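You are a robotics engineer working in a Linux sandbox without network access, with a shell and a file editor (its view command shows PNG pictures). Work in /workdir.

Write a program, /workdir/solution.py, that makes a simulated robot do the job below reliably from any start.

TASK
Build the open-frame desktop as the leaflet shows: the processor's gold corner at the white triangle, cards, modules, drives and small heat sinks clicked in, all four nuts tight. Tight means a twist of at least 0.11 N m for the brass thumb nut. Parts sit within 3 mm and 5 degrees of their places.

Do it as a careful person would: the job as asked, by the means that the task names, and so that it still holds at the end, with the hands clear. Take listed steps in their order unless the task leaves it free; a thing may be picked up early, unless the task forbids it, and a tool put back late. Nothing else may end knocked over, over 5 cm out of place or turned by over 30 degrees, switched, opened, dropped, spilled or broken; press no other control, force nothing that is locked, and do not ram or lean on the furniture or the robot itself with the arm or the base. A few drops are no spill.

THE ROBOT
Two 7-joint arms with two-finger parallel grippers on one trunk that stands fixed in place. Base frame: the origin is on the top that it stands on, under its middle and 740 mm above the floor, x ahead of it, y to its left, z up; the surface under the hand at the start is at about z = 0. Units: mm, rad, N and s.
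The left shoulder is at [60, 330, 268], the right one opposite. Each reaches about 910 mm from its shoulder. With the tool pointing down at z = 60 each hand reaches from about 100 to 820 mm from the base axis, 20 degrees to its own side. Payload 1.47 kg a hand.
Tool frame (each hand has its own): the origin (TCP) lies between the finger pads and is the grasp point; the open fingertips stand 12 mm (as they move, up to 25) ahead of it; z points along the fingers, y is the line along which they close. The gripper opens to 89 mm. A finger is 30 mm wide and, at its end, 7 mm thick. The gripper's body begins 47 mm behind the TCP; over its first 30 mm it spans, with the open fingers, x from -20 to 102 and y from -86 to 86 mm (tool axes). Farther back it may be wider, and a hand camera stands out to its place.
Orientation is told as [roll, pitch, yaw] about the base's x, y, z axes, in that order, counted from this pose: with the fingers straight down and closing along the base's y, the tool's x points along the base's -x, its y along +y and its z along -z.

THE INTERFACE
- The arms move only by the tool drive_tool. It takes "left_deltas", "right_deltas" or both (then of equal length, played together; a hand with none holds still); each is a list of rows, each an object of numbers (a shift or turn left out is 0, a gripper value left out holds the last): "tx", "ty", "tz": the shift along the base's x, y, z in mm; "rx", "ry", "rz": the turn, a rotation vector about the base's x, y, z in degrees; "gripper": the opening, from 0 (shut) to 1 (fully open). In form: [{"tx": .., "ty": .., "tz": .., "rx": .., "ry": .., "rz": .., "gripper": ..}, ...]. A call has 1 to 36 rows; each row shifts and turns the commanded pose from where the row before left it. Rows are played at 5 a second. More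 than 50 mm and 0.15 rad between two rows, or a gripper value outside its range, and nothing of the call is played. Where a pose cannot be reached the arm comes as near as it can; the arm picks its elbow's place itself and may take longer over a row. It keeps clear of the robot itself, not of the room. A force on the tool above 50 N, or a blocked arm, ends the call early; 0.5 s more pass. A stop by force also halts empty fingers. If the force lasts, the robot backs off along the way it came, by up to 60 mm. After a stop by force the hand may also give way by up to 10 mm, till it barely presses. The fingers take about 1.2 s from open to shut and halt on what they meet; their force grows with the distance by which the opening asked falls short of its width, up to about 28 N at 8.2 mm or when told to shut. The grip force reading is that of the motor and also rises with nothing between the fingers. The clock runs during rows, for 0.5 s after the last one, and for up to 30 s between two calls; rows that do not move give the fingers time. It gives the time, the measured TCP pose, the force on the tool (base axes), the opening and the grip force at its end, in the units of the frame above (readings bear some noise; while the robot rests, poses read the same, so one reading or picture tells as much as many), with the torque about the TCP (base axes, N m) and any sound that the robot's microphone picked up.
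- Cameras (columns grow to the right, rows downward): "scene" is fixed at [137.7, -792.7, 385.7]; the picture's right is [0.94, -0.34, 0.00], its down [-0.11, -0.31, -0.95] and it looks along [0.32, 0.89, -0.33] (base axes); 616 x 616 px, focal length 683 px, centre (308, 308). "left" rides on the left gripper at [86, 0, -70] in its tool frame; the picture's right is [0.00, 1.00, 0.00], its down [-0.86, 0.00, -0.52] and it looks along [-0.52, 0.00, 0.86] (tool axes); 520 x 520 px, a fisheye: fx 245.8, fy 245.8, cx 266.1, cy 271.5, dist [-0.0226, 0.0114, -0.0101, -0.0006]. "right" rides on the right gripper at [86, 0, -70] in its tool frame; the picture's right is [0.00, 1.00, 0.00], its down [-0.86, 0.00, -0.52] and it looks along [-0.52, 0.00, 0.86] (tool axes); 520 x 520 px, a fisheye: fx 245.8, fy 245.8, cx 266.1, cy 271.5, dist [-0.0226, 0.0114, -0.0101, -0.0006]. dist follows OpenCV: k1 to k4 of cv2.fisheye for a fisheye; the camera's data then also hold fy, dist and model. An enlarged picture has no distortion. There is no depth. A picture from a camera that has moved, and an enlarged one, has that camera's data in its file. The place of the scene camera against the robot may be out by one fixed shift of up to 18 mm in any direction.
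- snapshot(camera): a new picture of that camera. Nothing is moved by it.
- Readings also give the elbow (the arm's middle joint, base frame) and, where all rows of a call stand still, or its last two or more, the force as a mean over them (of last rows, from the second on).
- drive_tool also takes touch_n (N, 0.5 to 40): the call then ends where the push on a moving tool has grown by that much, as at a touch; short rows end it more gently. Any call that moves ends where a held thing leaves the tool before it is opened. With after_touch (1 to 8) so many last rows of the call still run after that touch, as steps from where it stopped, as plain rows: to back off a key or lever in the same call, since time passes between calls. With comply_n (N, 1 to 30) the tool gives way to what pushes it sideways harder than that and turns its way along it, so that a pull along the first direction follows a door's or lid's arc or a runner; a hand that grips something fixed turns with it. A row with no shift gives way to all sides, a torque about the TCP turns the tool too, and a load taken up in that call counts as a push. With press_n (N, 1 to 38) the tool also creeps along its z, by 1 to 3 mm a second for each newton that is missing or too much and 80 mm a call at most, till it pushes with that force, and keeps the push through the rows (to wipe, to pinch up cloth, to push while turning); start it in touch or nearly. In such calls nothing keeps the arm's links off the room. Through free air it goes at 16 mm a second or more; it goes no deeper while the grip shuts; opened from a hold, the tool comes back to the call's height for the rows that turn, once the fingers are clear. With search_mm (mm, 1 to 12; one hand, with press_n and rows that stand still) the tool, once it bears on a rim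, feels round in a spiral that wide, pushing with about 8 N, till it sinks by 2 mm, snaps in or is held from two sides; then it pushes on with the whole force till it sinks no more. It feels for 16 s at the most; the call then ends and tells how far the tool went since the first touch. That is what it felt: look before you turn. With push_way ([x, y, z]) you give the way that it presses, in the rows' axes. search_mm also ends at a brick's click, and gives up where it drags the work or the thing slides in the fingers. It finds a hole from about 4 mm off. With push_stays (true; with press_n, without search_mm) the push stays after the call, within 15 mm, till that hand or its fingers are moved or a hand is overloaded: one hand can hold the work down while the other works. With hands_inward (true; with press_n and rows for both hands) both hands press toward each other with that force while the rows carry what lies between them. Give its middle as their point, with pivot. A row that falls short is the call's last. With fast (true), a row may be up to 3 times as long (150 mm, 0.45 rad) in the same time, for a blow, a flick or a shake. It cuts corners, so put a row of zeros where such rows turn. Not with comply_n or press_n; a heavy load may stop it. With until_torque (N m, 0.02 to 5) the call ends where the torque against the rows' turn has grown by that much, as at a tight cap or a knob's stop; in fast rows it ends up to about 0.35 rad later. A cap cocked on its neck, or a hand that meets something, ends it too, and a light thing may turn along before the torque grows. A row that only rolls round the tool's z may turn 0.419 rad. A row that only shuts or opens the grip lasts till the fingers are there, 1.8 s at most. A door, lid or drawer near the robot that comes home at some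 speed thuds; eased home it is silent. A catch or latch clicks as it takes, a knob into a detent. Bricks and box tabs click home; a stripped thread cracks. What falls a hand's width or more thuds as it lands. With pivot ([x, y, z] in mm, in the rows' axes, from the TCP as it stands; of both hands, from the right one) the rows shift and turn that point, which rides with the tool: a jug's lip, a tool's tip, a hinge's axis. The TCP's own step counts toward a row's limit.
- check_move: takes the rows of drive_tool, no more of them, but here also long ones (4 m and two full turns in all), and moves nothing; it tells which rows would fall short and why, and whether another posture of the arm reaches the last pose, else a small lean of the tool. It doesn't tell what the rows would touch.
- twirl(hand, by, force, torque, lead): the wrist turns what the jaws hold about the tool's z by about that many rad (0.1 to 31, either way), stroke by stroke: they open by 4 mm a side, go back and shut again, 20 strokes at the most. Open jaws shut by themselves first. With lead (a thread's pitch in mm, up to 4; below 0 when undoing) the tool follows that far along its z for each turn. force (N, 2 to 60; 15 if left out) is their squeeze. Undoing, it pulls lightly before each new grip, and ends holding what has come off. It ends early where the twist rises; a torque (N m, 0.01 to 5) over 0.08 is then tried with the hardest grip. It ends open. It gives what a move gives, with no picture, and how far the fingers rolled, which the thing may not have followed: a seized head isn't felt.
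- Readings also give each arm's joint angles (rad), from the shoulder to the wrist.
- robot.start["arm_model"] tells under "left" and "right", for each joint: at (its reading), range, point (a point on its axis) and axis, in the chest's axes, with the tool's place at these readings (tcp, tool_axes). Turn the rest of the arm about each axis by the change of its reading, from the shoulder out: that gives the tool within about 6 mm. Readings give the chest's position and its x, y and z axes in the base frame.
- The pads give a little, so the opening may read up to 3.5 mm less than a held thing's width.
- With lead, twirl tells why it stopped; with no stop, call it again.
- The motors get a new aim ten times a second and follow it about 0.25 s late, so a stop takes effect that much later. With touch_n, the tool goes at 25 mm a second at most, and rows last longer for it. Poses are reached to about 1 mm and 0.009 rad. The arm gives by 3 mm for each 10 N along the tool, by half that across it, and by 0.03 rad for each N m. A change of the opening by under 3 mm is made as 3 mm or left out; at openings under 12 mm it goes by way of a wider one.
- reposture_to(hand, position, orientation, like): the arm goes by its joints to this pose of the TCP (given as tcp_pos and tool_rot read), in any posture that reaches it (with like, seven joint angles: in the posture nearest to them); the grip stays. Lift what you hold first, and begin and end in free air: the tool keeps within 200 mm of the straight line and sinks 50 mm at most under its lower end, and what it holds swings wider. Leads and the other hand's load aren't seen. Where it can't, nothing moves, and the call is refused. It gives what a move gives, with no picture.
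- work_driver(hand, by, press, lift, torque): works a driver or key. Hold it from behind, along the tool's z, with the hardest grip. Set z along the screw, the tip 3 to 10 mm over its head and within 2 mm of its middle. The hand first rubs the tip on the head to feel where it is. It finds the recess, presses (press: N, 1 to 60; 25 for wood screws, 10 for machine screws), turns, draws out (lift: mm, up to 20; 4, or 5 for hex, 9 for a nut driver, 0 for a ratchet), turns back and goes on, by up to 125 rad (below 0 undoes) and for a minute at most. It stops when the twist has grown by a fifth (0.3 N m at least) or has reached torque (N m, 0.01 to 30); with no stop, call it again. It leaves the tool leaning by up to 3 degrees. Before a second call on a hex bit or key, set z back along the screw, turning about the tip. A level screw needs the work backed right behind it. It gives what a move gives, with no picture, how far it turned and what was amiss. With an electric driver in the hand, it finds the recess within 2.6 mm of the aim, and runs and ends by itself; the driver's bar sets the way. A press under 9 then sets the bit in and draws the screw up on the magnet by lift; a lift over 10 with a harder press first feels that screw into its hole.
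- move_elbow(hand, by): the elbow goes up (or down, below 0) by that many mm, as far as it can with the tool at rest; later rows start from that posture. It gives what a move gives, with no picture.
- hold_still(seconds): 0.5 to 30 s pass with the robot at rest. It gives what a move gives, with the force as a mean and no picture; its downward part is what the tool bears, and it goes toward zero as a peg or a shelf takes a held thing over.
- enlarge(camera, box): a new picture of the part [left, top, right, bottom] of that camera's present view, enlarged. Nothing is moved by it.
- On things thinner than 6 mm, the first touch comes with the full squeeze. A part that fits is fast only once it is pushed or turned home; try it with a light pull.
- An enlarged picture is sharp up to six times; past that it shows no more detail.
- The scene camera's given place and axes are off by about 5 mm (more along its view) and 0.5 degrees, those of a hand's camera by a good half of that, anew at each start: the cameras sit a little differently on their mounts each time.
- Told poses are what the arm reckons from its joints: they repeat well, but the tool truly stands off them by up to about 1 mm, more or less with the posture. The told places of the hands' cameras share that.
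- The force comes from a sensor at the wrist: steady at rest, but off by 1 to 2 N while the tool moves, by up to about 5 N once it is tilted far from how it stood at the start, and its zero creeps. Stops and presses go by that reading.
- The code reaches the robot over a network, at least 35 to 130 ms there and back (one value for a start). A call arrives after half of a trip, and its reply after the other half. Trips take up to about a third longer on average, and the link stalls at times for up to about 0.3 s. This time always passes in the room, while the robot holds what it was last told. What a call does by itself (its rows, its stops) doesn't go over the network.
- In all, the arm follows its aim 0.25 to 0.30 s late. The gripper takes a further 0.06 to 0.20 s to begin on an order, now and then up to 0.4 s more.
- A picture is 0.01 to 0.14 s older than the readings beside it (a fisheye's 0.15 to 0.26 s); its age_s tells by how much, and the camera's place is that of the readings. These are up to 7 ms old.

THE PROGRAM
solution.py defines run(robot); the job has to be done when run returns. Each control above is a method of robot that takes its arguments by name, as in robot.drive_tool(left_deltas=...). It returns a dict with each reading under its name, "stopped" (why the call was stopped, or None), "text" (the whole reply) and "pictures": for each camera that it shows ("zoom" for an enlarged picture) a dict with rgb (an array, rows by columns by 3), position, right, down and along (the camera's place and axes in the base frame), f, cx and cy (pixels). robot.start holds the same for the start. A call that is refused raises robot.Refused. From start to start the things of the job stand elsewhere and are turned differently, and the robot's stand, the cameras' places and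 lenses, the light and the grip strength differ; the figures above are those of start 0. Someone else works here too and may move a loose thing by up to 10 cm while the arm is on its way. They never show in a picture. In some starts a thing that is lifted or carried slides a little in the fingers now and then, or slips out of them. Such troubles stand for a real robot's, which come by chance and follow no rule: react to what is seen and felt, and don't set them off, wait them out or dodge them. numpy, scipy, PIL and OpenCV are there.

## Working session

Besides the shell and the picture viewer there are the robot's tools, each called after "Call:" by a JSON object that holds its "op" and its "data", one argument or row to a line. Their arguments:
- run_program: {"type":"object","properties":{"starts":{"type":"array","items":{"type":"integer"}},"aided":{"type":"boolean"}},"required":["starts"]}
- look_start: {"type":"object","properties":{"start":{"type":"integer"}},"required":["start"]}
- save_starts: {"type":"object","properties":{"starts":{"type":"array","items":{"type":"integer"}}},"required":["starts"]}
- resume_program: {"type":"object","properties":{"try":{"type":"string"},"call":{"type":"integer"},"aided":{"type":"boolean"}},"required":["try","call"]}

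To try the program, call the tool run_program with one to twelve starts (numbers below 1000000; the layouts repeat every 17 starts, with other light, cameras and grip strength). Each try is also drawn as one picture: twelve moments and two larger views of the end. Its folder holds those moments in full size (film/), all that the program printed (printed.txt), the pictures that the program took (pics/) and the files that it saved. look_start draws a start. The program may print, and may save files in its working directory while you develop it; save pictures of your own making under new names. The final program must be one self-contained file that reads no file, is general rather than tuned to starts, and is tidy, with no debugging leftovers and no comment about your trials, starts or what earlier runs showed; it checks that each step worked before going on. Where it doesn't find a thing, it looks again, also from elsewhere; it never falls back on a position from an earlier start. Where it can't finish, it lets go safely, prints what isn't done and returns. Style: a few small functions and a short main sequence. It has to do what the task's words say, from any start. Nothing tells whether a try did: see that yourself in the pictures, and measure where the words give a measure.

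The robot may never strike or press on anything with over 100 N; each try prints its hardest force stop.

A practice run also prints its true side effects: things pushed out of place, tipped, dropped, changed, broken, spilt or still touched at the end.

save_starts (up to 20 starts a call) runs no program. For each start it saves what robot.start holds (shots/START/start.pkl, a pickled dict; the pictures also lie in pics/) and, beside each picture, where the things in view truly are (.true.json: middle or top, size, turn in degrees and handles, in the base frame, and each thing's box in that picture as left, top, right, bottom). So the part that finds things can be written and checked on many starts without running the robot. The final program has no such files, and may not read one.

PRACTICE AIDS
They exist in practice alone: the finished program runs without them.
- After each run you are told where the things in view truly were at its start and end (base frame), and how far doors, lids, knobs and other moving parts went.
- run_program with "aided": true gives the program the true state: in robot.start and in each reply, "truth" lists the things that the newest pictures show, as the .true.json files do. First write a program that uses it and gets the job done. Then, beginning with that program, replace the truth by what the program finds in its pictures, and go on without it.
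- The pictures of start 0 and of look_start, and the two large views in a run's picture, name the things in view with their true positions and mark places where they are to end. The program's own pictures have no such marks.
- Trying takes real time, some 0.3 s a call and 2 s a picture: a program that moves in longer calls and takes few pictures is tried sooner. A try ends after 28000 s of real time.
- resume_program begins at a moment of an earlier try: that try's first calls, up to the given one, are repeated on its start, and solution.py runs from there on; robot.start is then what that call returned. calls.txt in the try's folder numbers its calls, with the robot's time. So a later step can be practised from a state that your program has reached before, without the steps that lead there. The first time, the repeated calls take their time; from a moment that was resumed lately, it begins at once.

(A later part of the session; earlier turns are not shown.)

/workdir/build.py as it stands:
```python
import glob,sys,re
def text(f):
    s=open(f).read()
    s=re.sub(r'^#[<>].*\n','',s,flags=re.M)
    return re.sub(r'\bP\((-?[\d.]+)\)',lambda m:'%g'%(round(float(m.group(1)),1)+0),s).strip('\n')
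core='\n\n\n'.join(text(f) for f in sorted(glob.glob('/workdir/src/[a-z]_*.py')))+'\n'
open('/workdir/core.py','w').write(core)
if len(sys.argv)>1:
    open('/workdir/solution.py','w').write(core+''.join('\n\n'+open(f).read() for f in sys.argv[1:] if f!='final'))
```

View /workdir/v/a.png

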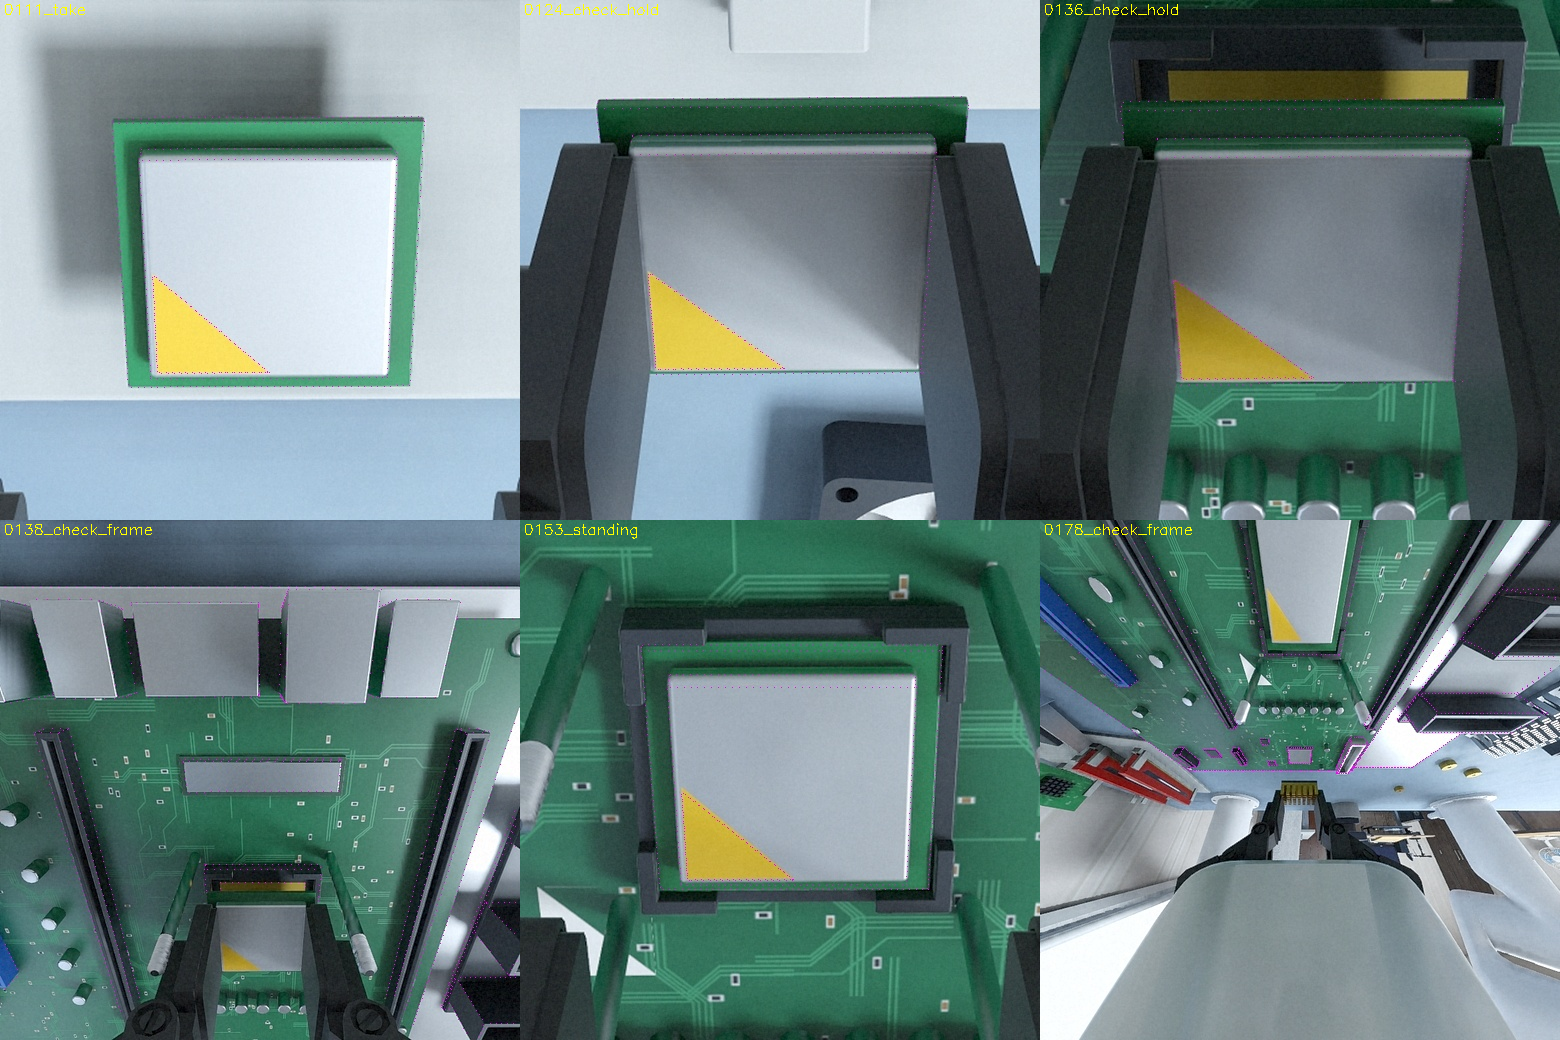

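```bash
cd /workdir; ls; wc -l src/*.py exp.py devlog.py build.py; cat src/a_geometry.py src/b_shapes.py
```

```text
G.pkl
G_COOLER.pkl
G_DRIVE.pkl
G_FAN.pkl
G_FLASH.pkl
G_GRAPHICS.pkl
G_MEMORY.pkl
G_NETWORK.pkl
G_POWER.pkl
G_PROCESSOR.pkl
G_REGULATOR_SINK.pkl
__pycache__
ba.py
ba0.0.pkl
ba0.5.pkl
build.py
core.py
data
dev.py
devlog.py
exp.py
kin0.py
lib0.py
mounts.pkl
o1.txt
o2.txt
ov.py
pics
runs
shots
solution.py
src
start0
t.py
t1.py
t2.py
t3.py
t4.py
t5.py
t6.py
t7.py
tab.py
util.py
v
  139 src/a_geometry.py
  103 src/b_shapes.py
  331 src/c_vision.py
  109 src/d_arm.py
  159 src/e_robot.py
   98 src/f_models.py
  143 src/g_parts.py
   50 src/h_bench.py
  111 src/i_find.py
   94 src/j_plan.py
  101 src/k_work.py
   22 exp.py
   67 devlog.py
    9 build.py
 1536 total
"""Builds the open-frame desktop with two arms, their hand cameras and a box model of every part.

Units are mm, rad and N. Poses are 4 x 4 matrices, often stacked; "a_in_b" is the pose of a in the axes of b.
"""
import contextlib
import copy
import itertools
from dataclasses import dataclass, field
from functools import cached_property, lru_cache

import cv2
import numpy as np
from scipy.spatial import ConvexHull
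from scipy.spatial.transform import Rotation

RNG = np.random.default_rng(0)
X, Y, Z = np.eye(3)
DEG = np.pi / 180


class Trouble(Exception):
    """A step that did not work."""


# ---------------------------------------------------------------- geometry

def unit(v):
    return v / np.maximum(np.linalg.norm(v, axis=-1, keepdims=True), 1e-9)


def pose(shift=(0, 0, 0), turn=(0, 0, 0)):
    """Pose from a shift and a rotation vector."""
    shift, turn = np.broadcast_arrays(np.asarray(shift, float), np.asarray(turn, float))
    out = np.zeros(shift.shape[:-1] + (4, 4))
    out[..., :3, :3] = Rotation.from_rotvec(turn.reshape(-1, 3).copy()).as_matrix().reshape(shift.shape + (3,))
    out[..., :3, 3], out[..., 3, 3] = shift, 1
    return out


def pose_of_axes(origin, x, y, z):
    return np.vstack([np.column_stack([x, y, z, origin]), [0, 0, 0, 1]]).astype(float)


def inv(poses):
    return np.linalg.inv(poses)


def turn_of(poses):
    return Rotation.from_matrix(poses[..., :3, :3].reshape(-1, 3, 3)).as_rotvec().reshape(poses.shape[:-2] + (3,))


def turned(poses, vectors):
    return vectors @ np.swapaxes(poses[..., :3, :3], -1, -2)


def placed(poses, points):
    return turned(poses, points) + (poses[..., None, :3, 3] if np.ndim(points) > 1 else poses[..., :3, 3])


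def nudged(poses, steps):
    """Poses shifted along and turned about the outer axes, each about its own origin."""
    out = pose(turn=steps[..., 3:]) @ poses
    out[..., :3, 3] = poses[..., :3, 3] + steps[..., :3]
    return out


def step_between(start, goal):
    """The step by which nudged takes start to goal."""
    return np.concatenate([goal[..., :3, 3] - start[..., :3, 3], turn_of(goal @ inv(start))], -1)


def raised(poses, height):
    return pose(height * Z) @ poses


def backed(tools, distance):
    return tools @ pose(-distance * Z)


@dataclass
class Boxes:
    """Rounded boxes: the poses of their middles (..., n, 4, 4), half sizes (n, 3) and rounding radii (n)."""
    poses: np.ndarray
    half: np.ndarray
    radius: np.ndarray

    @staticmethod
    def of(rows):
        """From rows of x0, x1, y0, y1, z0, z1 and, if wanted, a radius that is added all round."""
        rows = np.array([tuple(row) + (0,) * (7 - len(row)) for row in rows], float).reshape(-1, 7)
        low, high = rows[:, 0:6:2], rows[:, 1:6:2]
        return Boxes(pose((low + high) / 2), np.abs(high - low) / 2, rows[:, 6])

    def at(self, poses):
        return Boxes(poses[..., None, :, :] @ self.poses, self.half, self.radius)

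    def __add__(self, other):
        stack = np.broadcast_shapes(self.poses.shape[:-3], other.poses.shape[:-3])
        poses = [np.broadcast_to(b.poses, stack + b.poses.shape[-3:]) for b in (self, other)]
        return Boxes(np.concatenate(poses, -3), np.vstack([self.half, other.half]), np.r_[self.radius, other.radius])

    def __getitem__(self, which):
        return Boxes(self.poses[..., which, :, :], self.half[which], self.radius[which])

    def extent(self):
        return np.einsum("...nij,nj->...ni", np.abs(self.poses[..., :3, :3]), self.half) + self.radius[:, None]

    def clearance(self, other, limit=30.0):
        """The least gap to the other boxes, up to limit, for each set in the stack; below 0 they overlap."""
        stack = np.broadcast_shapes(self.poses.shape[:-3], other.poses.shape[:-3])
        count = int(np.prod(stack))
        a, b, a_extent, b_extent = (np.broadcast_to(v, stack + v.shape[-n:]).reshape((count,) + v.shape[-n:]) for v, n in
                                    ((self.poses, 3), (other.poses, 3), (self.extent() + limit, 2), (other.extent(), 2)))
        (a_low, a_high), (b_low, b_high) = ((p[..., :3, 3] - e, p[..., :3, 3] + e) for p, e in ((a, a_extent), (b, b_extent)))
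        gaps = np.full(count, float(limit))
        for first in range(0, count if len(self.half) else 0, 200):
            some = slice(first, first + 200)
            s, j = np.nonzero(((b_low[some] < a_high[some].max(1)[:, None]) & (b_high[some] > a_low[some].min(1)[:, None])).all(2))
            s += first
            pairs, i = np.nonzero(((b_low[s, j, None] < a_high[s]) & (b_high[s, j, None] > a_low[s])).all(2))
            s, j = s[pairs], j[pairs]
            np.minimum.at(gaps, s, box_gap(a[s, i], self.half[i], b[s, j], other.half[j]) - self.radius[i] - other.radius[j])
        return gaps.reshape(stack)


def box_gap(a, a_half, b, b_half):
    """The widest gap between paired boxes along their separating axes."""
    b_axes = np.swapaxes(b[:, :3, :3], 1, 2) @ a[:, :3, :3]
    offset = np.einsum("ni,nij->nj", b[:, :3, 3] - a[:, :3, 3], a[:, :3, :3])
    a_axes = np.broadcast_to(np.eye(3), b_axes.shape)
    near_b = offset
    for _ in range(2):
        near_a = np.clip(near_b, -a_half, a_half)
        along_b = np.clip(np.einsum("nij,nj->ni", b_axes, near_a - offset), -b_half, b_half)
        near_b = offset + np.einsum("ni,nij->nj", along_b, b_axes)
    crossed = np.cross(a_axes[:, :, None], b_axes[:, None]).reshape(-1, 9, 3)
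    axes = unit(np.concatenate([a_axes, b_axes, crossed, (near_b - near_a)[:, None]], 1) + 1e-7)
    reach = np.abs(axes) @ a_half[..., None] + np.abs(axes @ np.swapaxes(b_axes, 1, 2)) @ b_half[..., None]
    return (np.abs(axes @ offset[..., None]) - reach)[..., 0].max(1, initial=-np.inf)
# ---------------------------------------------------------------- shapes

# Colours as they show beside the table's blue: red, green, blue, then how far hue and brightness may differ.
COLOURS = {"table": (105, 135, 165, 0.07, 0.35), "grey": (150, 160, 165, 0.08, 0.35), "black": (32, 36, 44, 0.11, 0.45),
           "white": (215, 220, 220, 0.09, 0.3), "dark": (50, 56, 66, 0.09, 0.5), "green": (32, 105, 58, 0.17, 0.45),
           "gold": (190, 160, 55, 0.2, 0.5), "brass": (140, 110, 25, 0.2, 0.5), "yellow": (145, 130, 30, 0.2, 0.5),
           "red": (160, 30, 26, 0.25, 0.5), "blue": (25, 80, 185, 0.2, 0.5), "orange": (235, 140, 50, 0.16, 0.4),
           "teal": (45, 175, 180, 0.18, 0.4), "purple": (140, 75, 195, 0.16, 0.4), "metal": (110, 120, 125, 0.6, 1.0)}
PALETTE = np.array(list(COLOURS.values()))


def prism(colour, outline, low, high, axis=2):
    """A convex outline drawn out along an axis: its colour and its two rings of corners."""
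    return colour, np.array([np.roll(np.c_[outline, np.full(len(outline), h)], axis + 1, 1) for h in (low, high)], float)


def box(colour, x0, x1, y0, y1, z0, z1):
    return prism(colour, [(x0, y0), (x1, y0), (x1, y1), (x0, y1)], z0, z1)


def block(colour, x, y, x_size, y_size, z0, z1):
    return box(colour, x - x_size / 2, x + x_size / 2, y - y_size / 2, y + y_size / 2, z0, z1)


def rod(colour, u, v, radius, low, high, axis=2):
    angles = np.arange(16) * np.pi / 8
    return prism(colour, 1.01 * radius * np.c_[np.cos(angles), np.sin(angles)] + (u, v), low, high, axis)


def moved(solids, place):
    return [(colour, placed(place, rings)) for colour, rings in solids]


def bounds(solids):
    """Boxes round the solids, but for mere markings."""
    return Boxes.of(np.c_[rings.min((0, 1)), rings.max((0, 1))].ravel() for _, rings in solids
                    if np.ptp(rings, axis=(0, 1)).min() > 0.6)


class Shape:
    """Convex solids, with points spread over their edges and faces."""

    def __init__(self, solids):
        self.solids = solids
        self.corners = np.vstack([rings.reshape(-1, 3) for _, rings in solids])
        self.low, self.high = self.corners.min(0), self.corners.max(0)
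        self.middle, self.radius = (self.low + self.high) / 2, np.linalg.norm(self.high - self.low) / 2
        self.faces, self.first_faces, colours = [], [], []
        for colour, (low, high) in solids:
            self.first_faces.append(len(self.faces))
            self.faces += [low, high] + list(np.stack([low, np.roll(low, 1, 0), np.roll(high, 1, 0), high], 1))
            colours += [list(COLOURS).index(colour)] * (len(low) + 2)
        self.colours = np.array(colours)
        self.owners = np.searchsorted(self.first_faces, np.arange(len(colours)), "right") - 1
        normals = unit(np.array([np.cross(face[1] - face[0], face[2] - face[0]) for face in self.faces]))
        middles = np.array([face.mean(0) for face in self.faces])
        outward = middles - np.array([rings.mean((0, 1)) for _, rings in solids])[self.owners]
        self.normals = normals * np.sign((normals * outward).sum(1))[:, None]
        self.offsets = (self.normals * middles).sum(1)

    def depth_inside(self, points):
        return -np.maximum.reduceat(points @ self.normals.T - self.offsets, self.first_faces, 1).min(1)

    @cached_property
    def edges(self):
        """Points on the edges, and the edges' directions."""
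        ends = np.concatenate([np.stack(pair, 1) for _, (low, high) in self.solids for pair in
                               ((low, np.roll(low, 1, 0)), (high, np.roll(high, 1, 0)), (low, high))])
        shares = np.concatenate([np.repeat((1, 1, 4 / max(4, len(low))), len(low)) for _, (low, _) in self.solids])
        lengths = np.linalg.norm(ends[:, 1] - ends[:, 0], axis=1) * shares
        marks = np.arange(0.3, lengths.sum(), max(np.sqrt(self.radius) / 6, lengths.sum() / 6000))
        which = np.searchsorted(np.cumsum(lengths), marks)
        along = unit(ends[which, 1] - ends[which, 0])
        points = ends[which, 1] - along * ((np.cumsum(lengths)[which] - marks) / shares[which])[:, None]
        free = self.depth_inside(points) < 0.02
        return points[free], along[free]

    @cached_property
    def skin(self):
        """Points spread evenly over the open surface, and the faces that they lie on."""
        fans = [(k, face[0], face[i], face[i + 1]) for k, face in enumerate(self.faces) for i in range(1, len(face) - 1)]
        faces, a, b, c = (np.array(column) for column in zip(*fans))
        areas = np.linalg.norm(np.cross(b - a, c - a), axis=1)
        which = RNG.choice(len(fans), 2500, p=areas / areas.sum())
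        points = (RNG.dirichlet((1, 1, 1), len(which))[..., None] * np.stack([a, b, c], 1)[which]).sum(1)
        free = np.all([self.depth_inside(points + lift * self.normals[faces[which]]) < 0 for lift in (0.3, 2.5)], 0)
        return points[free], faces[which][free]

    def cast(self, origin, rays):
        """How far rays from the origin go till they meet the shape, and the faces that they meet."""
        depths, faces = np.full(len(rays), np.inf), np.zeros(len(rays), int)
        slabs = (np.array([self.low, self.high])[:, None] - origin) / (rays + 1e-12)
        near = np.flatnonzero(slabs.min(0).max(1) <= slabs.max(0).min(1) + 0.01)
        if len(near):
            rates = self.normals.astype(np.float32) @ rays[near].T.astype(np.float32) + np.float32(1e-12)
            steps = (self.offsets - self.normals @ origin).astype(np.float32)[:, None] / rates
            entries = np.where(rates < 0, steps, np.float32(-1))
            entry = np.maximum.reduceat(entries, self.first_faces)
            leave = np.minimum.reduceat(np.where(rates > 0, steps, np.float32(1e9)), self.first_faces)
            entry[(entry > leave) | (entry < 0)] = np.inf
            depths[near] = entry.min(0)
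            faces[near] = ((entries == entry.min(0)) & (self.owners[:, None] == entry.argmin(0))).argmax(0)
        return depths, faces
```

```bash
cd /workdir; cat src/c_vision.py src/d_arm.py
```

```text
# ---------------------------------------------------------------- pictures

CAMERA_IN_TOOL = pose((86, 0, -70), -31.1 * DEG * Y) @ pose(turn=np.pi / 2 * Z)
STEPS = np.arange(-14, 15)  # where a picture is read across an expected edge


def pixels_of(lens, points):
    """Where points, given in a camera's axes, show in its picture."""
    if "dist" in lens:
        off_axis = np.linalg.norm(points[..., :2], axis=-1, keepdims=True)
        angle = np.arctan2(off_axis, points[..., 2:])
        flat = unit(points[..., :2]) * angle * np.polyval(np.r_[lens["dist"][::-1], 1], angle ** 2)
    else:
        flat = points[..., :2] / np.maximum(points[..., 2:], 1e-3)
    return flat * lens["f"] + [lens["cx"] - 0.5, lens["cy"] - 0.5]


def tones(rgb):
    """Two measures of hue and one of brightness."""
    red, green, blue = np.moveaxis(np.log(np.maximum(rgb, 0) + 18), -1, 0)
    return np.stack([red - green, blue - green, (red + green + blue) / 3], -1)


def likeness(rgb, colours):
    """How like the palette's colours the given ones are, from 0 to 1."""
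    offset = (tones(rgb) - tones(PALETTE[:, :3])[colours]) / PALETTE[:, [3, 3, 4]][colours]
    return np.exp(-(offset ** 2).sum(-1) / 2)


class View:
    """A picture with the pose of its camera and the things that ride with it."""

    def __init__(self, picture, mount=None, gains=np.ones(3), riders=()):
        self.rgb, self.mount, self.riders = picture["rgb"], np.eye(4) if mount is None else mount, list(riders)
        self.lens = {key: picture[key] for key in ("f", "cx", "cy", "dist") if key in picture}
        told = pose_of_axes(*(picture[key] for key in ("position", "right", "down", "along")))
        self.told = pose(told[:3, 3], turn_of(told))
        self.gains = self.balanced(gains)

    def balanced(self, gains):
        """The gains of red, green and blue that bring the table, where it shows, to its colour."""
        rows = int(np.clip(self.lens["cy"] + 0.3 * self.lens["f"], 100, len(self.rgb)))
        small = cv2.resize(self.rgb[:rows], (52, 52), interpolation=cv2.INTER_AREA).reshape(-1, 3).astype(float)
        small = small[(small.min(1) > 25) & (small.max(1) < 250)]
        for slack in (0.14, 0.1, 0.07):
            offset = (tones(small * gains) - tones(PALETTE[0, :3]))[:, :2]
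            table = small[np.linalg.norm(offset, axis=1) < slack]
            if len(table) > 150:
                gains = PALETTE[0, :3] / np.median(table[table[:, 1] >= np.median(table[:, 1])], 0)
        return gains

    @property
    def camera(self):
        return self.told @ self.mount

    def pixels(self, points):
        return pixels_of(self.lens, placed(inv(self.camera), points))

    def shows(self, points, border=3):
        pixels = self.pixels(points)
        return ((pixels > border) & (pixels < len(self.rgb) - 1 - border)).all(-1)

    def rays(self, pixels):
        flat = (pixels - [self.lens["cx"] - 0.5, self.lens["cy"] - 0.5]) / self.lens["f"]
        if "dist" in self.lens:
            angles = np.linspace(0, 1.5, 100)
            bent = angles * np.polyval(np.r_[self.lens["dist"][::-1], 1], angles ** 2)
            flat = unit(flat) * np.tan(np.interp(np.linalg.norm(flat, axis=1, keepdims=True), bent, angles))
        return turned(self.camera, unit(np.c_[flat, np.ones(len(flat))]))

    def colours(self, pixels, blur=0.7):
        """The balanced colours at a table of pixels."""
        image = cv2.GaussianBlur(self.rgb.astype(np.float32), (0, 0), blur)
        pixels = pixels.astype(np.float32)
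        return cv2.remap(image, pixels[..., 0], pixels[..., 1], cv2.INTER_LINEAR, borderMode=cv2.BORDER_REPLICATE) * self.gains

    def hits(self, rays, things):
        """The depth, colour and normal of what the rays meet first among (shape, pose) pairs."""
        depths, colours, normals = np.full(len(rays), 1e4), np.full(len(rays), -1), np.zeros((len(rays), 3))
        for shape, place in list(things) + self.riders:
            depth, faces = shape.cast(placed(inv(place), self.camera[:3, 3]), rays @ place[:3, :3])
            nearer = depth < depths
            depths[nearer], colours[nearer] = depth[nearer], shape.colours[faces[nearer]]
            normals[nearer] = turned(place, shape.normals[faces[nearer]])
        return depths, colours, normals

    def sees(self, points, things):
        seen = self.shows(points)
        sight = points[seen] - self.camera[:3, 3]
        seen[seen] = self.hits(unit(sight), things)[0] > np.linalg.norm(sight, axis=1) - 0.3
        return seen


@dataclass
class Trace:
    """Points on the edges that a view should show, and the edges that its picture has across each of them."""
    points: np.ndarray
    across: np.ndarray  # in pixels per step
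    weights: np.ndarray
    places: np.ndarray  # in steps
    strengths: np.ndarray


def trace(view, shape, place, others, grain, limit):
    """Reads the picture across the shape's edges, in steps of about grain mm."""
    things = [(shape, place)] + others
    points, along = placed(place, shape.edges[0]), turned(place, shape.edges[1])
    chosen = RNG.permutation(np.flatnonzero(view.shows(points)))[:3 * limit]
    chosen = chosen[view.sees(points[chosen], things)]
    points, along = points[chosen], along[chosen]
    pixels = view.pixels(points)
    tangents = view.pixels(points + 0.01 * along) - pixels
    scale = view.lens["f"] / np.linalg.norm(placed(place, shape.middle) - view.camera[:3, 3])
    weights = np.minimum(1, np.linalg.norm(tangents, axis=1) * 100 / scale)
    tangents = unit(tangents)
    across = tangents[:, ::-1] * [1, -1]
    (depth_a, colour_a, normal_a), (depth_b, colour_b, normal_b) = (
        view.hits(view.rays(pixels + side * across), things) for side in (-0.8, 0.8))
    crease, jump = (normal_a * normal_b).sum(1) < 0.8, np.abs(depth_a - depth_b) > 4
    weights *= np.where(colour_a != colour_b, 1, 0.4 * (crease | jump))
    kept = np.flatnonzero(weights > 0.1)[:limit]
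    if len(kept) == 0:
        return None
    step = max(0.6, grain * scale)
    line = pixels[kept, None] + step * STEPS[:, None] * across[kept, None]
    rgb = view.colours(np.vstack([line + 1.5 * step * k * tangents[kept, None] for k in (-1, 0, 1)]), 0.8 * step)
    rgb = rgb.reshape(3, len(kept), -1, 3).mean(0)
    slope = np.linalg.norm(np.gradient(rgb, axis=1), axis=2)
    before, here, after = slope[:, 1:-3], slope[:, 2:-2], slope[:, 3:-1]
    places = STEPS[2:-2] + np.clip((after - before) / (2 * np.maximum(2 * here - before - after, 1e-6)), -0.5, 0.5)
    contrast = np.linalg.norm(rgb[:, 4:] - rgb[:, :-4], axis=2) / (25 + (rgb[:, 4:] + rgb[:, :-4]).mean(2) / 2)
    strengths = (here >= before) * (here > after) * contrast ** 2 / (contrast ** 2 + 0.2 ** 2)
    for colour, side in ((colour_a[kept, None], rgb[:, :-4]), (colour_b[kept, None], rgb[:, 4:])):
        strengths *= np.where(colour < 0, 1, 0.45 + 0.55 * likeness(side, colour) ** 0.25)
    return Trace(points[kept], across[kept] / step, weights[kept], places, strengths)


def align(rates, traces, offset, tries):
    """The change, in standard deviations, that lays the traces' points on edges; and the share that then lies on one."""
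    weights, places, strengths = (np.concatenate([getattr(t, key) for t in traces]) for key in ("weights", "places", "strengths"))
    change = np.zeros(rates.shape[1])
    nearness = strengths @ np.exp(-np.subtract.outer(STEPS[2:-2], STEPS) ** 2 / 3) / (1 + strengths.sum(1, keepdims=True) / 8)
    reach = np.minimum(1, 5 / np.sqrt((rates ** 2).mean(0) + 1e-9))
    for width in (1, 0.5, 0.3, 0.15) if tries else ():
        changes = change + width * reach * RNG.normal(size=(tries, len(change))) * (np.arange(tries) > 0)[:, None]
        steps = np.clip(np.rint(changes @ rates.T), STEPS[0], STEPS[-1]).astype(int) - STEPS[0]
        scores = nearness[np.arange(len(weights)), steps] @ weights / weights.sum()
        change = changes[np.argmax(scores - 0.002 * ((changes + offset) ** 2).sum(1))]
    for width in (2, 1.6, 1.3, 1.1, 1, 1, 1, 1):
        pull = strengths * np.exp(-((places - (rates @ change)[:, None]) / width) ** 2 / 2)
        trust = weights * pull.sum(1) / (pull.sum(1) + 0.25) * min(1, 100 / weights.sum())
        aims = (pull * places).sum(1) / (pull.sum(1) + 1e-9)
        change = np.linalg.solve(rates.T * trust @ rates + np.eye(len(change)), rates.T @ (trust * aims) - offset)
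    return change, weights @ np.minimum(1, 1.6 * pull.sum(1)) / weights.sum()


def colour_match(shape, place, views, others):
    """The share of the shape's visible surface that has its colour in the views."""
    points, faces = (values[:500] for values in shape.skin)
    points, match, total = placed(place, points), 0, 1e-9
    for view in views:
        seen = view.sees(points, [(shape, place)] + others)
        if seen.any():
            facing = np.abs((turned(place, shape.normals[faces[seen]]) * unit(points[seen] - view.camera[:3, 3])).sum(1))
            match += facing @ likeness(view.colours(view.pixels(points[seen])[None])[0], shape.colours[faces[seen]]) ** 0.25
            total += facing.sum()
    return match / total


def fit(shape, guess, views, spread, others=(), axes=np.eye(4), mount_spread=np.zeros(6), finest=0.0):
    """Lays the shape's edges on those in the views. Gives its pose and how well it fits, from 0 to 1.

    spread tells how far the guess may be out, along and about the given axes. Each view may be a little out too;
    with a mount_spread the mount that the views share is corrected in place.
    """
    others, basis = list(others), np.kron(np.eye(2), axes[:3, :3]) * spread
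    centred, mount = guess @ pose(shape.middle), views[0].mount.copy()
    slack = 0.0015 if len(views) > 1 else 0
    views = [copy.copy(view) for view in views]
    told = [view.told for view in views]

    def arranged(state):
        if np.any(mount_spread):
            views[0].mount[:] = mount @ nudged(np.eye(4), state[6:12] * mount_spread)
        for view, was, slip in zip(views, told, state[12:].reshape(-1, 2)):
            view.told = was @ pose(turn=np.r_[slip * slack, 0])
        return nudged(centred, basis @ state[:6]) @ pose(-shape.middle)

    state, support = np.zeros(12 + 2 * len(views)), 0
    grain = (np.max(spread[:3]) + np.max(spread[3:]) * shape.radius / 2 + np.max(mount_spread)) / 6
    pixel = min(np.linalg.norm(centred[:3, 3] - view.camera[:3, 3]) / view.lens["f"] for view in views)
    finest = max(finest, 0.6 * pixel, 0.12)
    grains = np.geomspace(max(grain, finest), finest, 2 + int(np.log2(max(grain / finest, 1))))
    for grain in grains:
        place, traces, rates = arranged(state), [], []
        for k, view in enumerate(views):
            found = trace(view, shape, place, others, grain, 250 if grain > finest else 700)
            if found is not None:
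                local = placed(inv(view.camera), found.points)
                slopes = np.stack([pixels_of(view.lens, local + 0.01 * axis) - pixels_of(view.lens, local) for axis in np.eye(3)], 1)
                slopes = 100 * (slopes * found.across[:, None]).sum(2)
                outer, of_camera = turned(view.camera, slopes), -np.c_[slopes, np.cross(local, slopes)]
                rate = np.zeros((len(local), len(state)))
                rate[:, :6] = np.c_[outer, np.cross(found.points - placed(place, shape.middle), outer)] @ basis
                rate[:, 6:12], rate[:, 12 + 2 * k:14 + 2 * k] = of_camera * mount_spread, of_camera[:, 3:5] * slack
                traces.append(found)
                rates.append(rate)
        if sum(found.weights.sum() for found in traces) < 8:
            return guess, 0.0
        change, support = align(np.vstack(rates), traces, state, 300 if grain > finest else 0)
        state += change
    place = arranged(state)
    return place, support * colour_match(shape, place, views, others)


def clue_maps(view, shape, known):
    """Half-size maps of how much each pixel speaks for each of the shape's colours and, last, for an edge."""
    rgb = cv2.pyrDown(view.rgb).astype(np.float32) * view.gains
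    maps = np.zeros((len(PALETTE) + 1,) + rgb.shape[:2], np.float32)
    for colour in set(shape.colours):
        like = likeness(rgb, colour) ** 0.5
        maps[colour] = np.clip(np.log((like + 0.02) / (like.mean() + 0.05)), -1.5, 1.5)
    slope = np.linalg.norm(np.concatenate(np.gradient(np.log(rgb + 40), axis=(0, 1)), 2), axis=2)
    edges = slope ** 2 / (slope ** 2 + 0.15 ** 2)
    maps[-1] = cv2.GaussianBlur(edges, (0, 0), 1) - 0.5 * cv2.GaussianBlur(edges, (0, 0), 6)
    grid = np.stack(np.meshgrid(*[np.arange(2.5, len(view.rgb), 6)] * 2), -1)
    taken = (view.hits(view.rays(grid.reshape(-1, 2)), known)[1] >= 0).reshape(grid.shape[:2])
    taken = cv2.resize(taken.astype(np.uint8), rgb.shape[:2])
    taken[[0, -1]] = taken[:, [0, -1]] = 1
    maps[:, taken > 0] = 0
    return maps


def clue_points(shape, rest):
    """Points on the faces and then on the edges that show from above in a rest, and the faces of the former."""
    def open_above(points):
        above = placed(inv(rest), 1e4 * Z)
        return shape.cast(above, unit(points - above))[0] > np.linalg.norm(points - above, axis=1) - 1

    (points, faces), edges = shape.skin, RNG.permutation(shape.edges[0])[:400]
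    odds = open_above(points + 2 * shape.normals[faces]) * (0.25 + turned(rest, shape.normals[faces])[:, 2].clip(0))
    odds /= np.sqrt(np.bincount(shape.colours[faces], odds) + 1)[shape.colours[faces]]
    shown = RNG.choice(len(faces), 110, p=odds / odds.sum())
    return np.vstack([points[shown], edges[open_above(edges)][:60]]).astype(np.float32), faces[shown]


def clue_scores(shape, points, faces, places, views, maps):
    """A quick, rough measure of how well the shape fits the views at each of many places."""
    layers = np.r_[shape.colours[faces], np.full(len(points) - len(faces), -1)]
    scores, counts = np.zeros(len(places)), np.zeros(len(places))
    for view, layer_maps in zip(views, maps):
        shown = view.shows(placed(places, shape.middle), 20)
        in_camera = (inv(view.camera) @ places[shown]).astype(np.float32)
        pixels = np.clip(pixels_of(view.lens, placed(in_camera, points)) / 2 + 0.5, 0, layer_maps.shape[1] - 1).astype(int)
        clues = layer_maps[layers, pixels[..., 1], pixels[..., 0]]
        sight = np.einsum("nji,nj->ni", in_camera[:, :3, :3], unit(in_camera[:, :3, 3]))
        facing = np.maximum(0, -sight @ shape.normals[faces].T)
        scores[shown] += (clues[:, :len(faces)] * facing).sum(1) / (facing.sum(1) + 3) + 3 * clues[:, len(faces):].mean(1)
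        counts += shown
    return scores / (counts + 0.1)


def likely_spots(shape, faces, views, maps, height, around, radius, count):
    """Many spots near around, most of them where the views show the shape's colours and edges."""
    shares = np.r_[np.bincount(shape.colours[faces], minlength=len(PALETTE)) / len(faces), 2]
    spots = np.c_[RNG.uniform(-radius, radius, (5 * count, 2)) + around[:2], np.full(5 * count, height)]
    odds = np.full(len(spots), 1e-6)
    for view, layer_maps in zip(views, maps):
        size = 1 + shape.radius * view.lens["f"] / view.camera[2, 3] / 6
        likely = cv2.GaussianBlur(np.maximum(np.tensordot(shares, np.maximum(layer_maps, -0.3), 1), 0), (0, 0), size)
        shown = view.shows(spots)
        columns, rows = (view.pixels(spots[shown]) / 2).astype(int).T
        odds[shown] = np.maximum(odds[shown], likely[rows, columns] ** 2)
    return spots[RNG.choice(len(spots), count, p=odds / odds.sum()), :2]


def hunt(shape, rests, views, around, radius, known=(), under=(), lean=0.0, floors=(0, 0), spin=np.pi):
    """Searches the table near around for a shape that lies in one of its rests. Gives (pose, quality) pairs, the best first.

    known things hide what lies behind them, and the shape may lie on those under it, with its lowest corner between floors.
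    """
    maps, hopes = [clue_maps(view, shape, known) for view in views], []
    hull, count = shape.corners[ConvexHull(shape.corners).vertices], int(np.clip(100 * radius, 6000, 24000))
    for rest in rests:
        points, faces = clue_points(shape, rest)
        middle = points.mean(0)

        def places_of(states):
            places = pose(states[:, :3], states[:, 3:] * [1, 1, 0]) @ pose(turn=states[:, 3:] * Z) @ rest
            places[:, 2, 3] = np.clip(states[:, 2], *floors) - turned(places, hull - middle)[..., 2].min(1)
            return places @ pose(-middle)

        height = np.mean(floors) - turned(rest, hull - middle)[:, 2].min()
        states = np.c_[likely_spots(shape, faces, views, maps, height, around, radius, count),
                       RNG.uniform((floors[0], -lean / 2, -lean / 2, -spin), (floors[1], lean / 2, lean / 2, spin), (count, 4))]
        jitter = np.array([shape.radius / 8, shape.radius / 8, np.ptp(floors) / 2, lean / 2, lean / 2, spin / 16])
        for keep in (80, 50, 30, 20, 12, 8, 5):
            scores = clue_scores(shape, points, faces, places_of(states), views, maps)
            best = []
            while len(best) < keep and scores.max() > -99:
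                best.append((scores.max(), states[scores.argmax()]))
                apart = states - best[-1][1]
                scores[(np.hypot(*apart.T[:2]) < shape.radius / 3) & (np.cos(apart[:, 5]) > 0.85)] = -99
            states = np.repeat([state for _, state in best], 50, 0)
            states += jitter * RNG.normal(size=states.shape) * RNG.random((len(states), 1)) * (np.arange(len(states)) % 50 > 0)[:, None]
            jitter *= 0.75
        hopes += [(score, places_of(state[None])[0]) for score, state in best]
    hopes.sort(key=lambda hope: -hope[0])
    spread = np.array([2.5, 2.5, 0.3 + np.ptp(floors) / 4, 0.003 + lean / 3, 0.003 + lean / 3, 0.06])
    fits = [fit(shape, place, showing(views, placed(place, shape.middle)), spread, list(known) + list(under), finest=0.35)
            for score, place in hopes[:6] if score > 0.5 * hopes[0][0]]
    return sorted(fits, key=lambda found: -found[1]) or [(hopes[0][1], 0.0)]


def showing(views, point):
    """The few views that show a point best."""
    ranked = sorted(views, key=lambda view: np.abs(view.pixels(point) - len(view.rgb) / 2).max())
    return ranked[:1] + [view for view in ranked[1:3] if view.shows(point, 20)]


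def table_edge(views, axis, start):
    """How far beyond start the table's blue reaches along the base's x or y."""
    along, across = np.meshgrid(np.arange(start, 860.0), np.arange(250, 680, 5) if axis else np.arange(-350, 650, 8))
    points = np.stack([across, along, 0 * along] if axis else [along, across, 0 * along], -1)
    blue = np.zeros(along.shape, bool)
    for view in views:
        rgb = view.colours(view.pixels(points))
        blue |= view.shows(points) & (likeness(rgb * 135 / (rgb[..., 1:2] + 1), 0) > 0.1) & (rgb[..., 2] > 50)
    share = np.convolve(blue.mean(0), np.ones(5) / 5, "same")
    drop = share[:-45] - np.lib.stride_tricks.sliding_window_view(share[6:], 40).max(1)
    return along[0, np.argmax(drop) + 3]
# ---------------------------------------------------------------- the arms

OPEN = 89.0
TOOL_DOWN = pose(turn=np.pi * Y)
# The right arm's links when it stands straight up, from its foot: the joint that carries each, and its box.
LINKS = [(0, (0, 0, 0, 0, -50, 270, 50)), (0, (-20, 20, -20, 20, -35, -30, 44)), (1, (-15, 15, -15, 85, 253, 283, 38)),
         (2, (-20, 20, 85, 95, 243, 392, 28)), (2, (-10, 10, -10, 85, 355, 390, 32)), (3, (0, 0, 0, 10, 400, 520, 44)),
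         (3, (25, 70, -85, 45, 540, 578, 32)), (4, (-40, 45, -85, -80, 575, 665, 32)),
         (4, (-37, -13, -80, 12, 645, 665, 32)), (4, (-25, -25, 0, 0, 660, 770, 44)),
         (5, (-43, -7, -65, -50, 815, 922, 24)), (6, (-110, -13, -35, 33, 892, 915, 30)),
         (6, (-101, -101, 0, 0, 895, 985, 41)), (6, (-70, -70, 0, 0, 930, 940, 40))]
PALM = [(-5, 5, -33, 33, -100, -67, 20), (-7, 7, -22, 22, -125, -110, 30), (-58, -28, -18, 18, -131, -84),
        (0, 0, -20, 20, -165, -160, 38), (74, 102, -13, 13, -100, -62), (35, 80, -4, 4, -130, -90)]
TRUNK = [(0, 0, 0, 0, 0, 80, 48), (-110, 35, -15, 15, 110, 135, 15), (-70, -70, 0, 0, 100, 700, 30)]


def fingertip(gap):
    """How far the fingertips stand ahead of the TCP."""
    return np.sqrt(55 ** 2 - (gap / 2 - 9) ** 2) - 30


def finger_rows(gap):
    y, tip = gap / 2, fingertip(gap)
    rows = [(-15, 15, y, y + 7, tip - 40, tip), (-9, 9, y + 7, y + 14, tip - 45, tip - 11),
            (-15, 15, min(y + 3, 14), y + 18, -60, tip - 54), (-15, 15, y + 3, y + 18, tip - 54, tip - 40),
            (-10, 10, y + 14, y + 33, tip - 72, tip - 50), (-8, 8, y + 25, y + 52 - gap / 9, -95, tip - 62)]
    return [(x0, x1, side * y0, side * y1, z0, z1) for x0, x1, y0, y1, z0, z1 in rows for side in (1, -1)]


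def hand_boxes(gap, slack=0.0):
    """The room that the hand takes up as each finger opens by slack."""
    ends = np.array([finger_rows(gap), finger_rows(min(gap + 2 * slack, OPEN))]).reshape(2, -1, 3, 2)
    return Boxes.of(list(np.stack([ends.min((0, 3)), ends.max((0, 3))], -1).reshape(-1, 6)) + PALM)


@lru_cache(maxsize=8)
def hand_shape(gap):
    """The parts of the hand that its own camera sees."""
    return Shape([box("dark", *row) for row in finger_rows(gap)[:10] + [(-28, 28, -55, 55, -130, -45)]])


def downward(position, yaw):
    return pose(position, np.multiply.outer(yaw, Z)) @ TOOL_DOWN


class Kinematics:
    """One arm's joints and links, for stacks of joint angles."""

    def __init__(self, start, side):
        model = start["arm_model"][side]
        chest = pose_of_axes(start["chest position"], *start["chest axes"])
        self.limits = np.array(model["range"]).T
        self.points, self.axes = placed(chest, np.array(model["point"])), turned(chest, unit(np.array(model["axis"])))
        self.zero, self.tcp = np.array(model["at"]), chest @ pose_of_axes(model["tcp"], *model["tool_axes"])
        self.foot = self.points[0] * [1, 1, 0]
        self.carriers = [joint for joint, _ in LINKS]
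        self.links = Boxes.of(row for _, row in LINKS)
        self.links.poses[:, 1, 3] *= self.axes[0, 2].round()
        self.links = self.links.at(pose(self.foot))
        self.links.poses = inv(self.frames(np.zeros(7))[self.carriers]) @ self.links.poses

    def frames(self, joints):
        """How the foot and each of the seven links have moved."""
        moves = pose(turn=(joints - self.zero)[..., None] * self.axes)
        moves[..., :3, 3] = self.points - np.einsum("...nij,nj->...ni", moves[..., :3, :3], self.points)
        frames = [np.broadcast_to(np.eye(4), moves.shape[:-3] + (4, 4))]
        for joint in range(7):
            frames.append(frames[-1] @ moves[..., joint, :, :])
        return np.stack(frames, -3)

    def tool(self, joints):
        return self.frames(joints)[..., 7, :, :] @ self.tcp

    def link_boxes(self, joints):
        return Boxes(self.frames(joints)[..., self.carriers, :, :] @ self.links.poses, self.links.half, self.links.radius)

    def solve(self, tools, joints, swivel=None, rounds=25):
        """Joint angles for the tool poses, from a first guess, and whether they reach them."""
        joints = np.array(np.broadcast_to(joints, tools.shape[:-2] + (7,)))
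        weights = np.r_[np.full(3, 1 / 300), 1, 1, 1]
        for turn in range(rounds + 1):
            frames = self.frames(joints)
            tool = frames[..., 7, :, :] @ self.tcp
            error = step_between(tool, tools) * weights
            if turn == rounds:
                break
            axes = np.einsum("...nij,nj->...ni", frames[..., :7, :3, :3], self.axes)
            points = np.einsum("...nij,nj->...ni", frames[..., :7, :3, :3], self.points) + frames[..., :7, :3, 3]
            rates = np.concatenate([np.cross(axes, tool[..., None, :3, 3] - points), axes], -1) * weights
            inverse = rates @ inv(np.swapaxes(rates, -1, -2) @ rates + 2e-4 * np.eye(6))
            wish = np.zeros_like(joints)
            if swivel is not None and turn < rounds - 4:
                wish[..., 2] = 0.7 * (swivel - joints[..., 2])
            step = wish + (inverse @ (error[..., None] - np.swapaxes(rates, -1, -2) @ wish[..., None]))[..., 0]
            joints = joints + step / np.maximum(1, np.abs(step[..., :6]).max(-1, keepdims=True) / 0.5)
            joints[..., :6] = np.clip(joints[..., :6], self.limits[0, :6] + 0.06, self.limits[1, :6] - 0.06)
        if swivel is not None:
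            joints[..., 6] = (joints[..., 6] + np.pi) % (2 * np.pi) - np.pi
        inside = (np.abs(joints[..., 6]) < self.limits[1, 6] - 0.1) & (joints[..., 3] > 0.4)
        return joints, inside & (np.abs(error).max(-1) < 1e-3)

    def guess(self, tools, swivel, twist):
        """A first guess of the joint angles, with the elbow up."""
        wrist = backed(tools, 240)[..., :3, 3] - self.foot
        bearing = np.arctan2(wrist[..., 1], wrist[..., 0]) * self.axes[0, 2]
        joints = np.tile([0, 0, swivel, 1.9, twist, 1.2, 0], bearing.shape + (1,))
        joints[..., 0] = bearing - swivel
        joints[..., 6] = turn_of(inv(self.tool(joints)) @ tools)[..., 2] * (self.axes[6] @ self.tcp[:3, 2]).round()
        return joints
```

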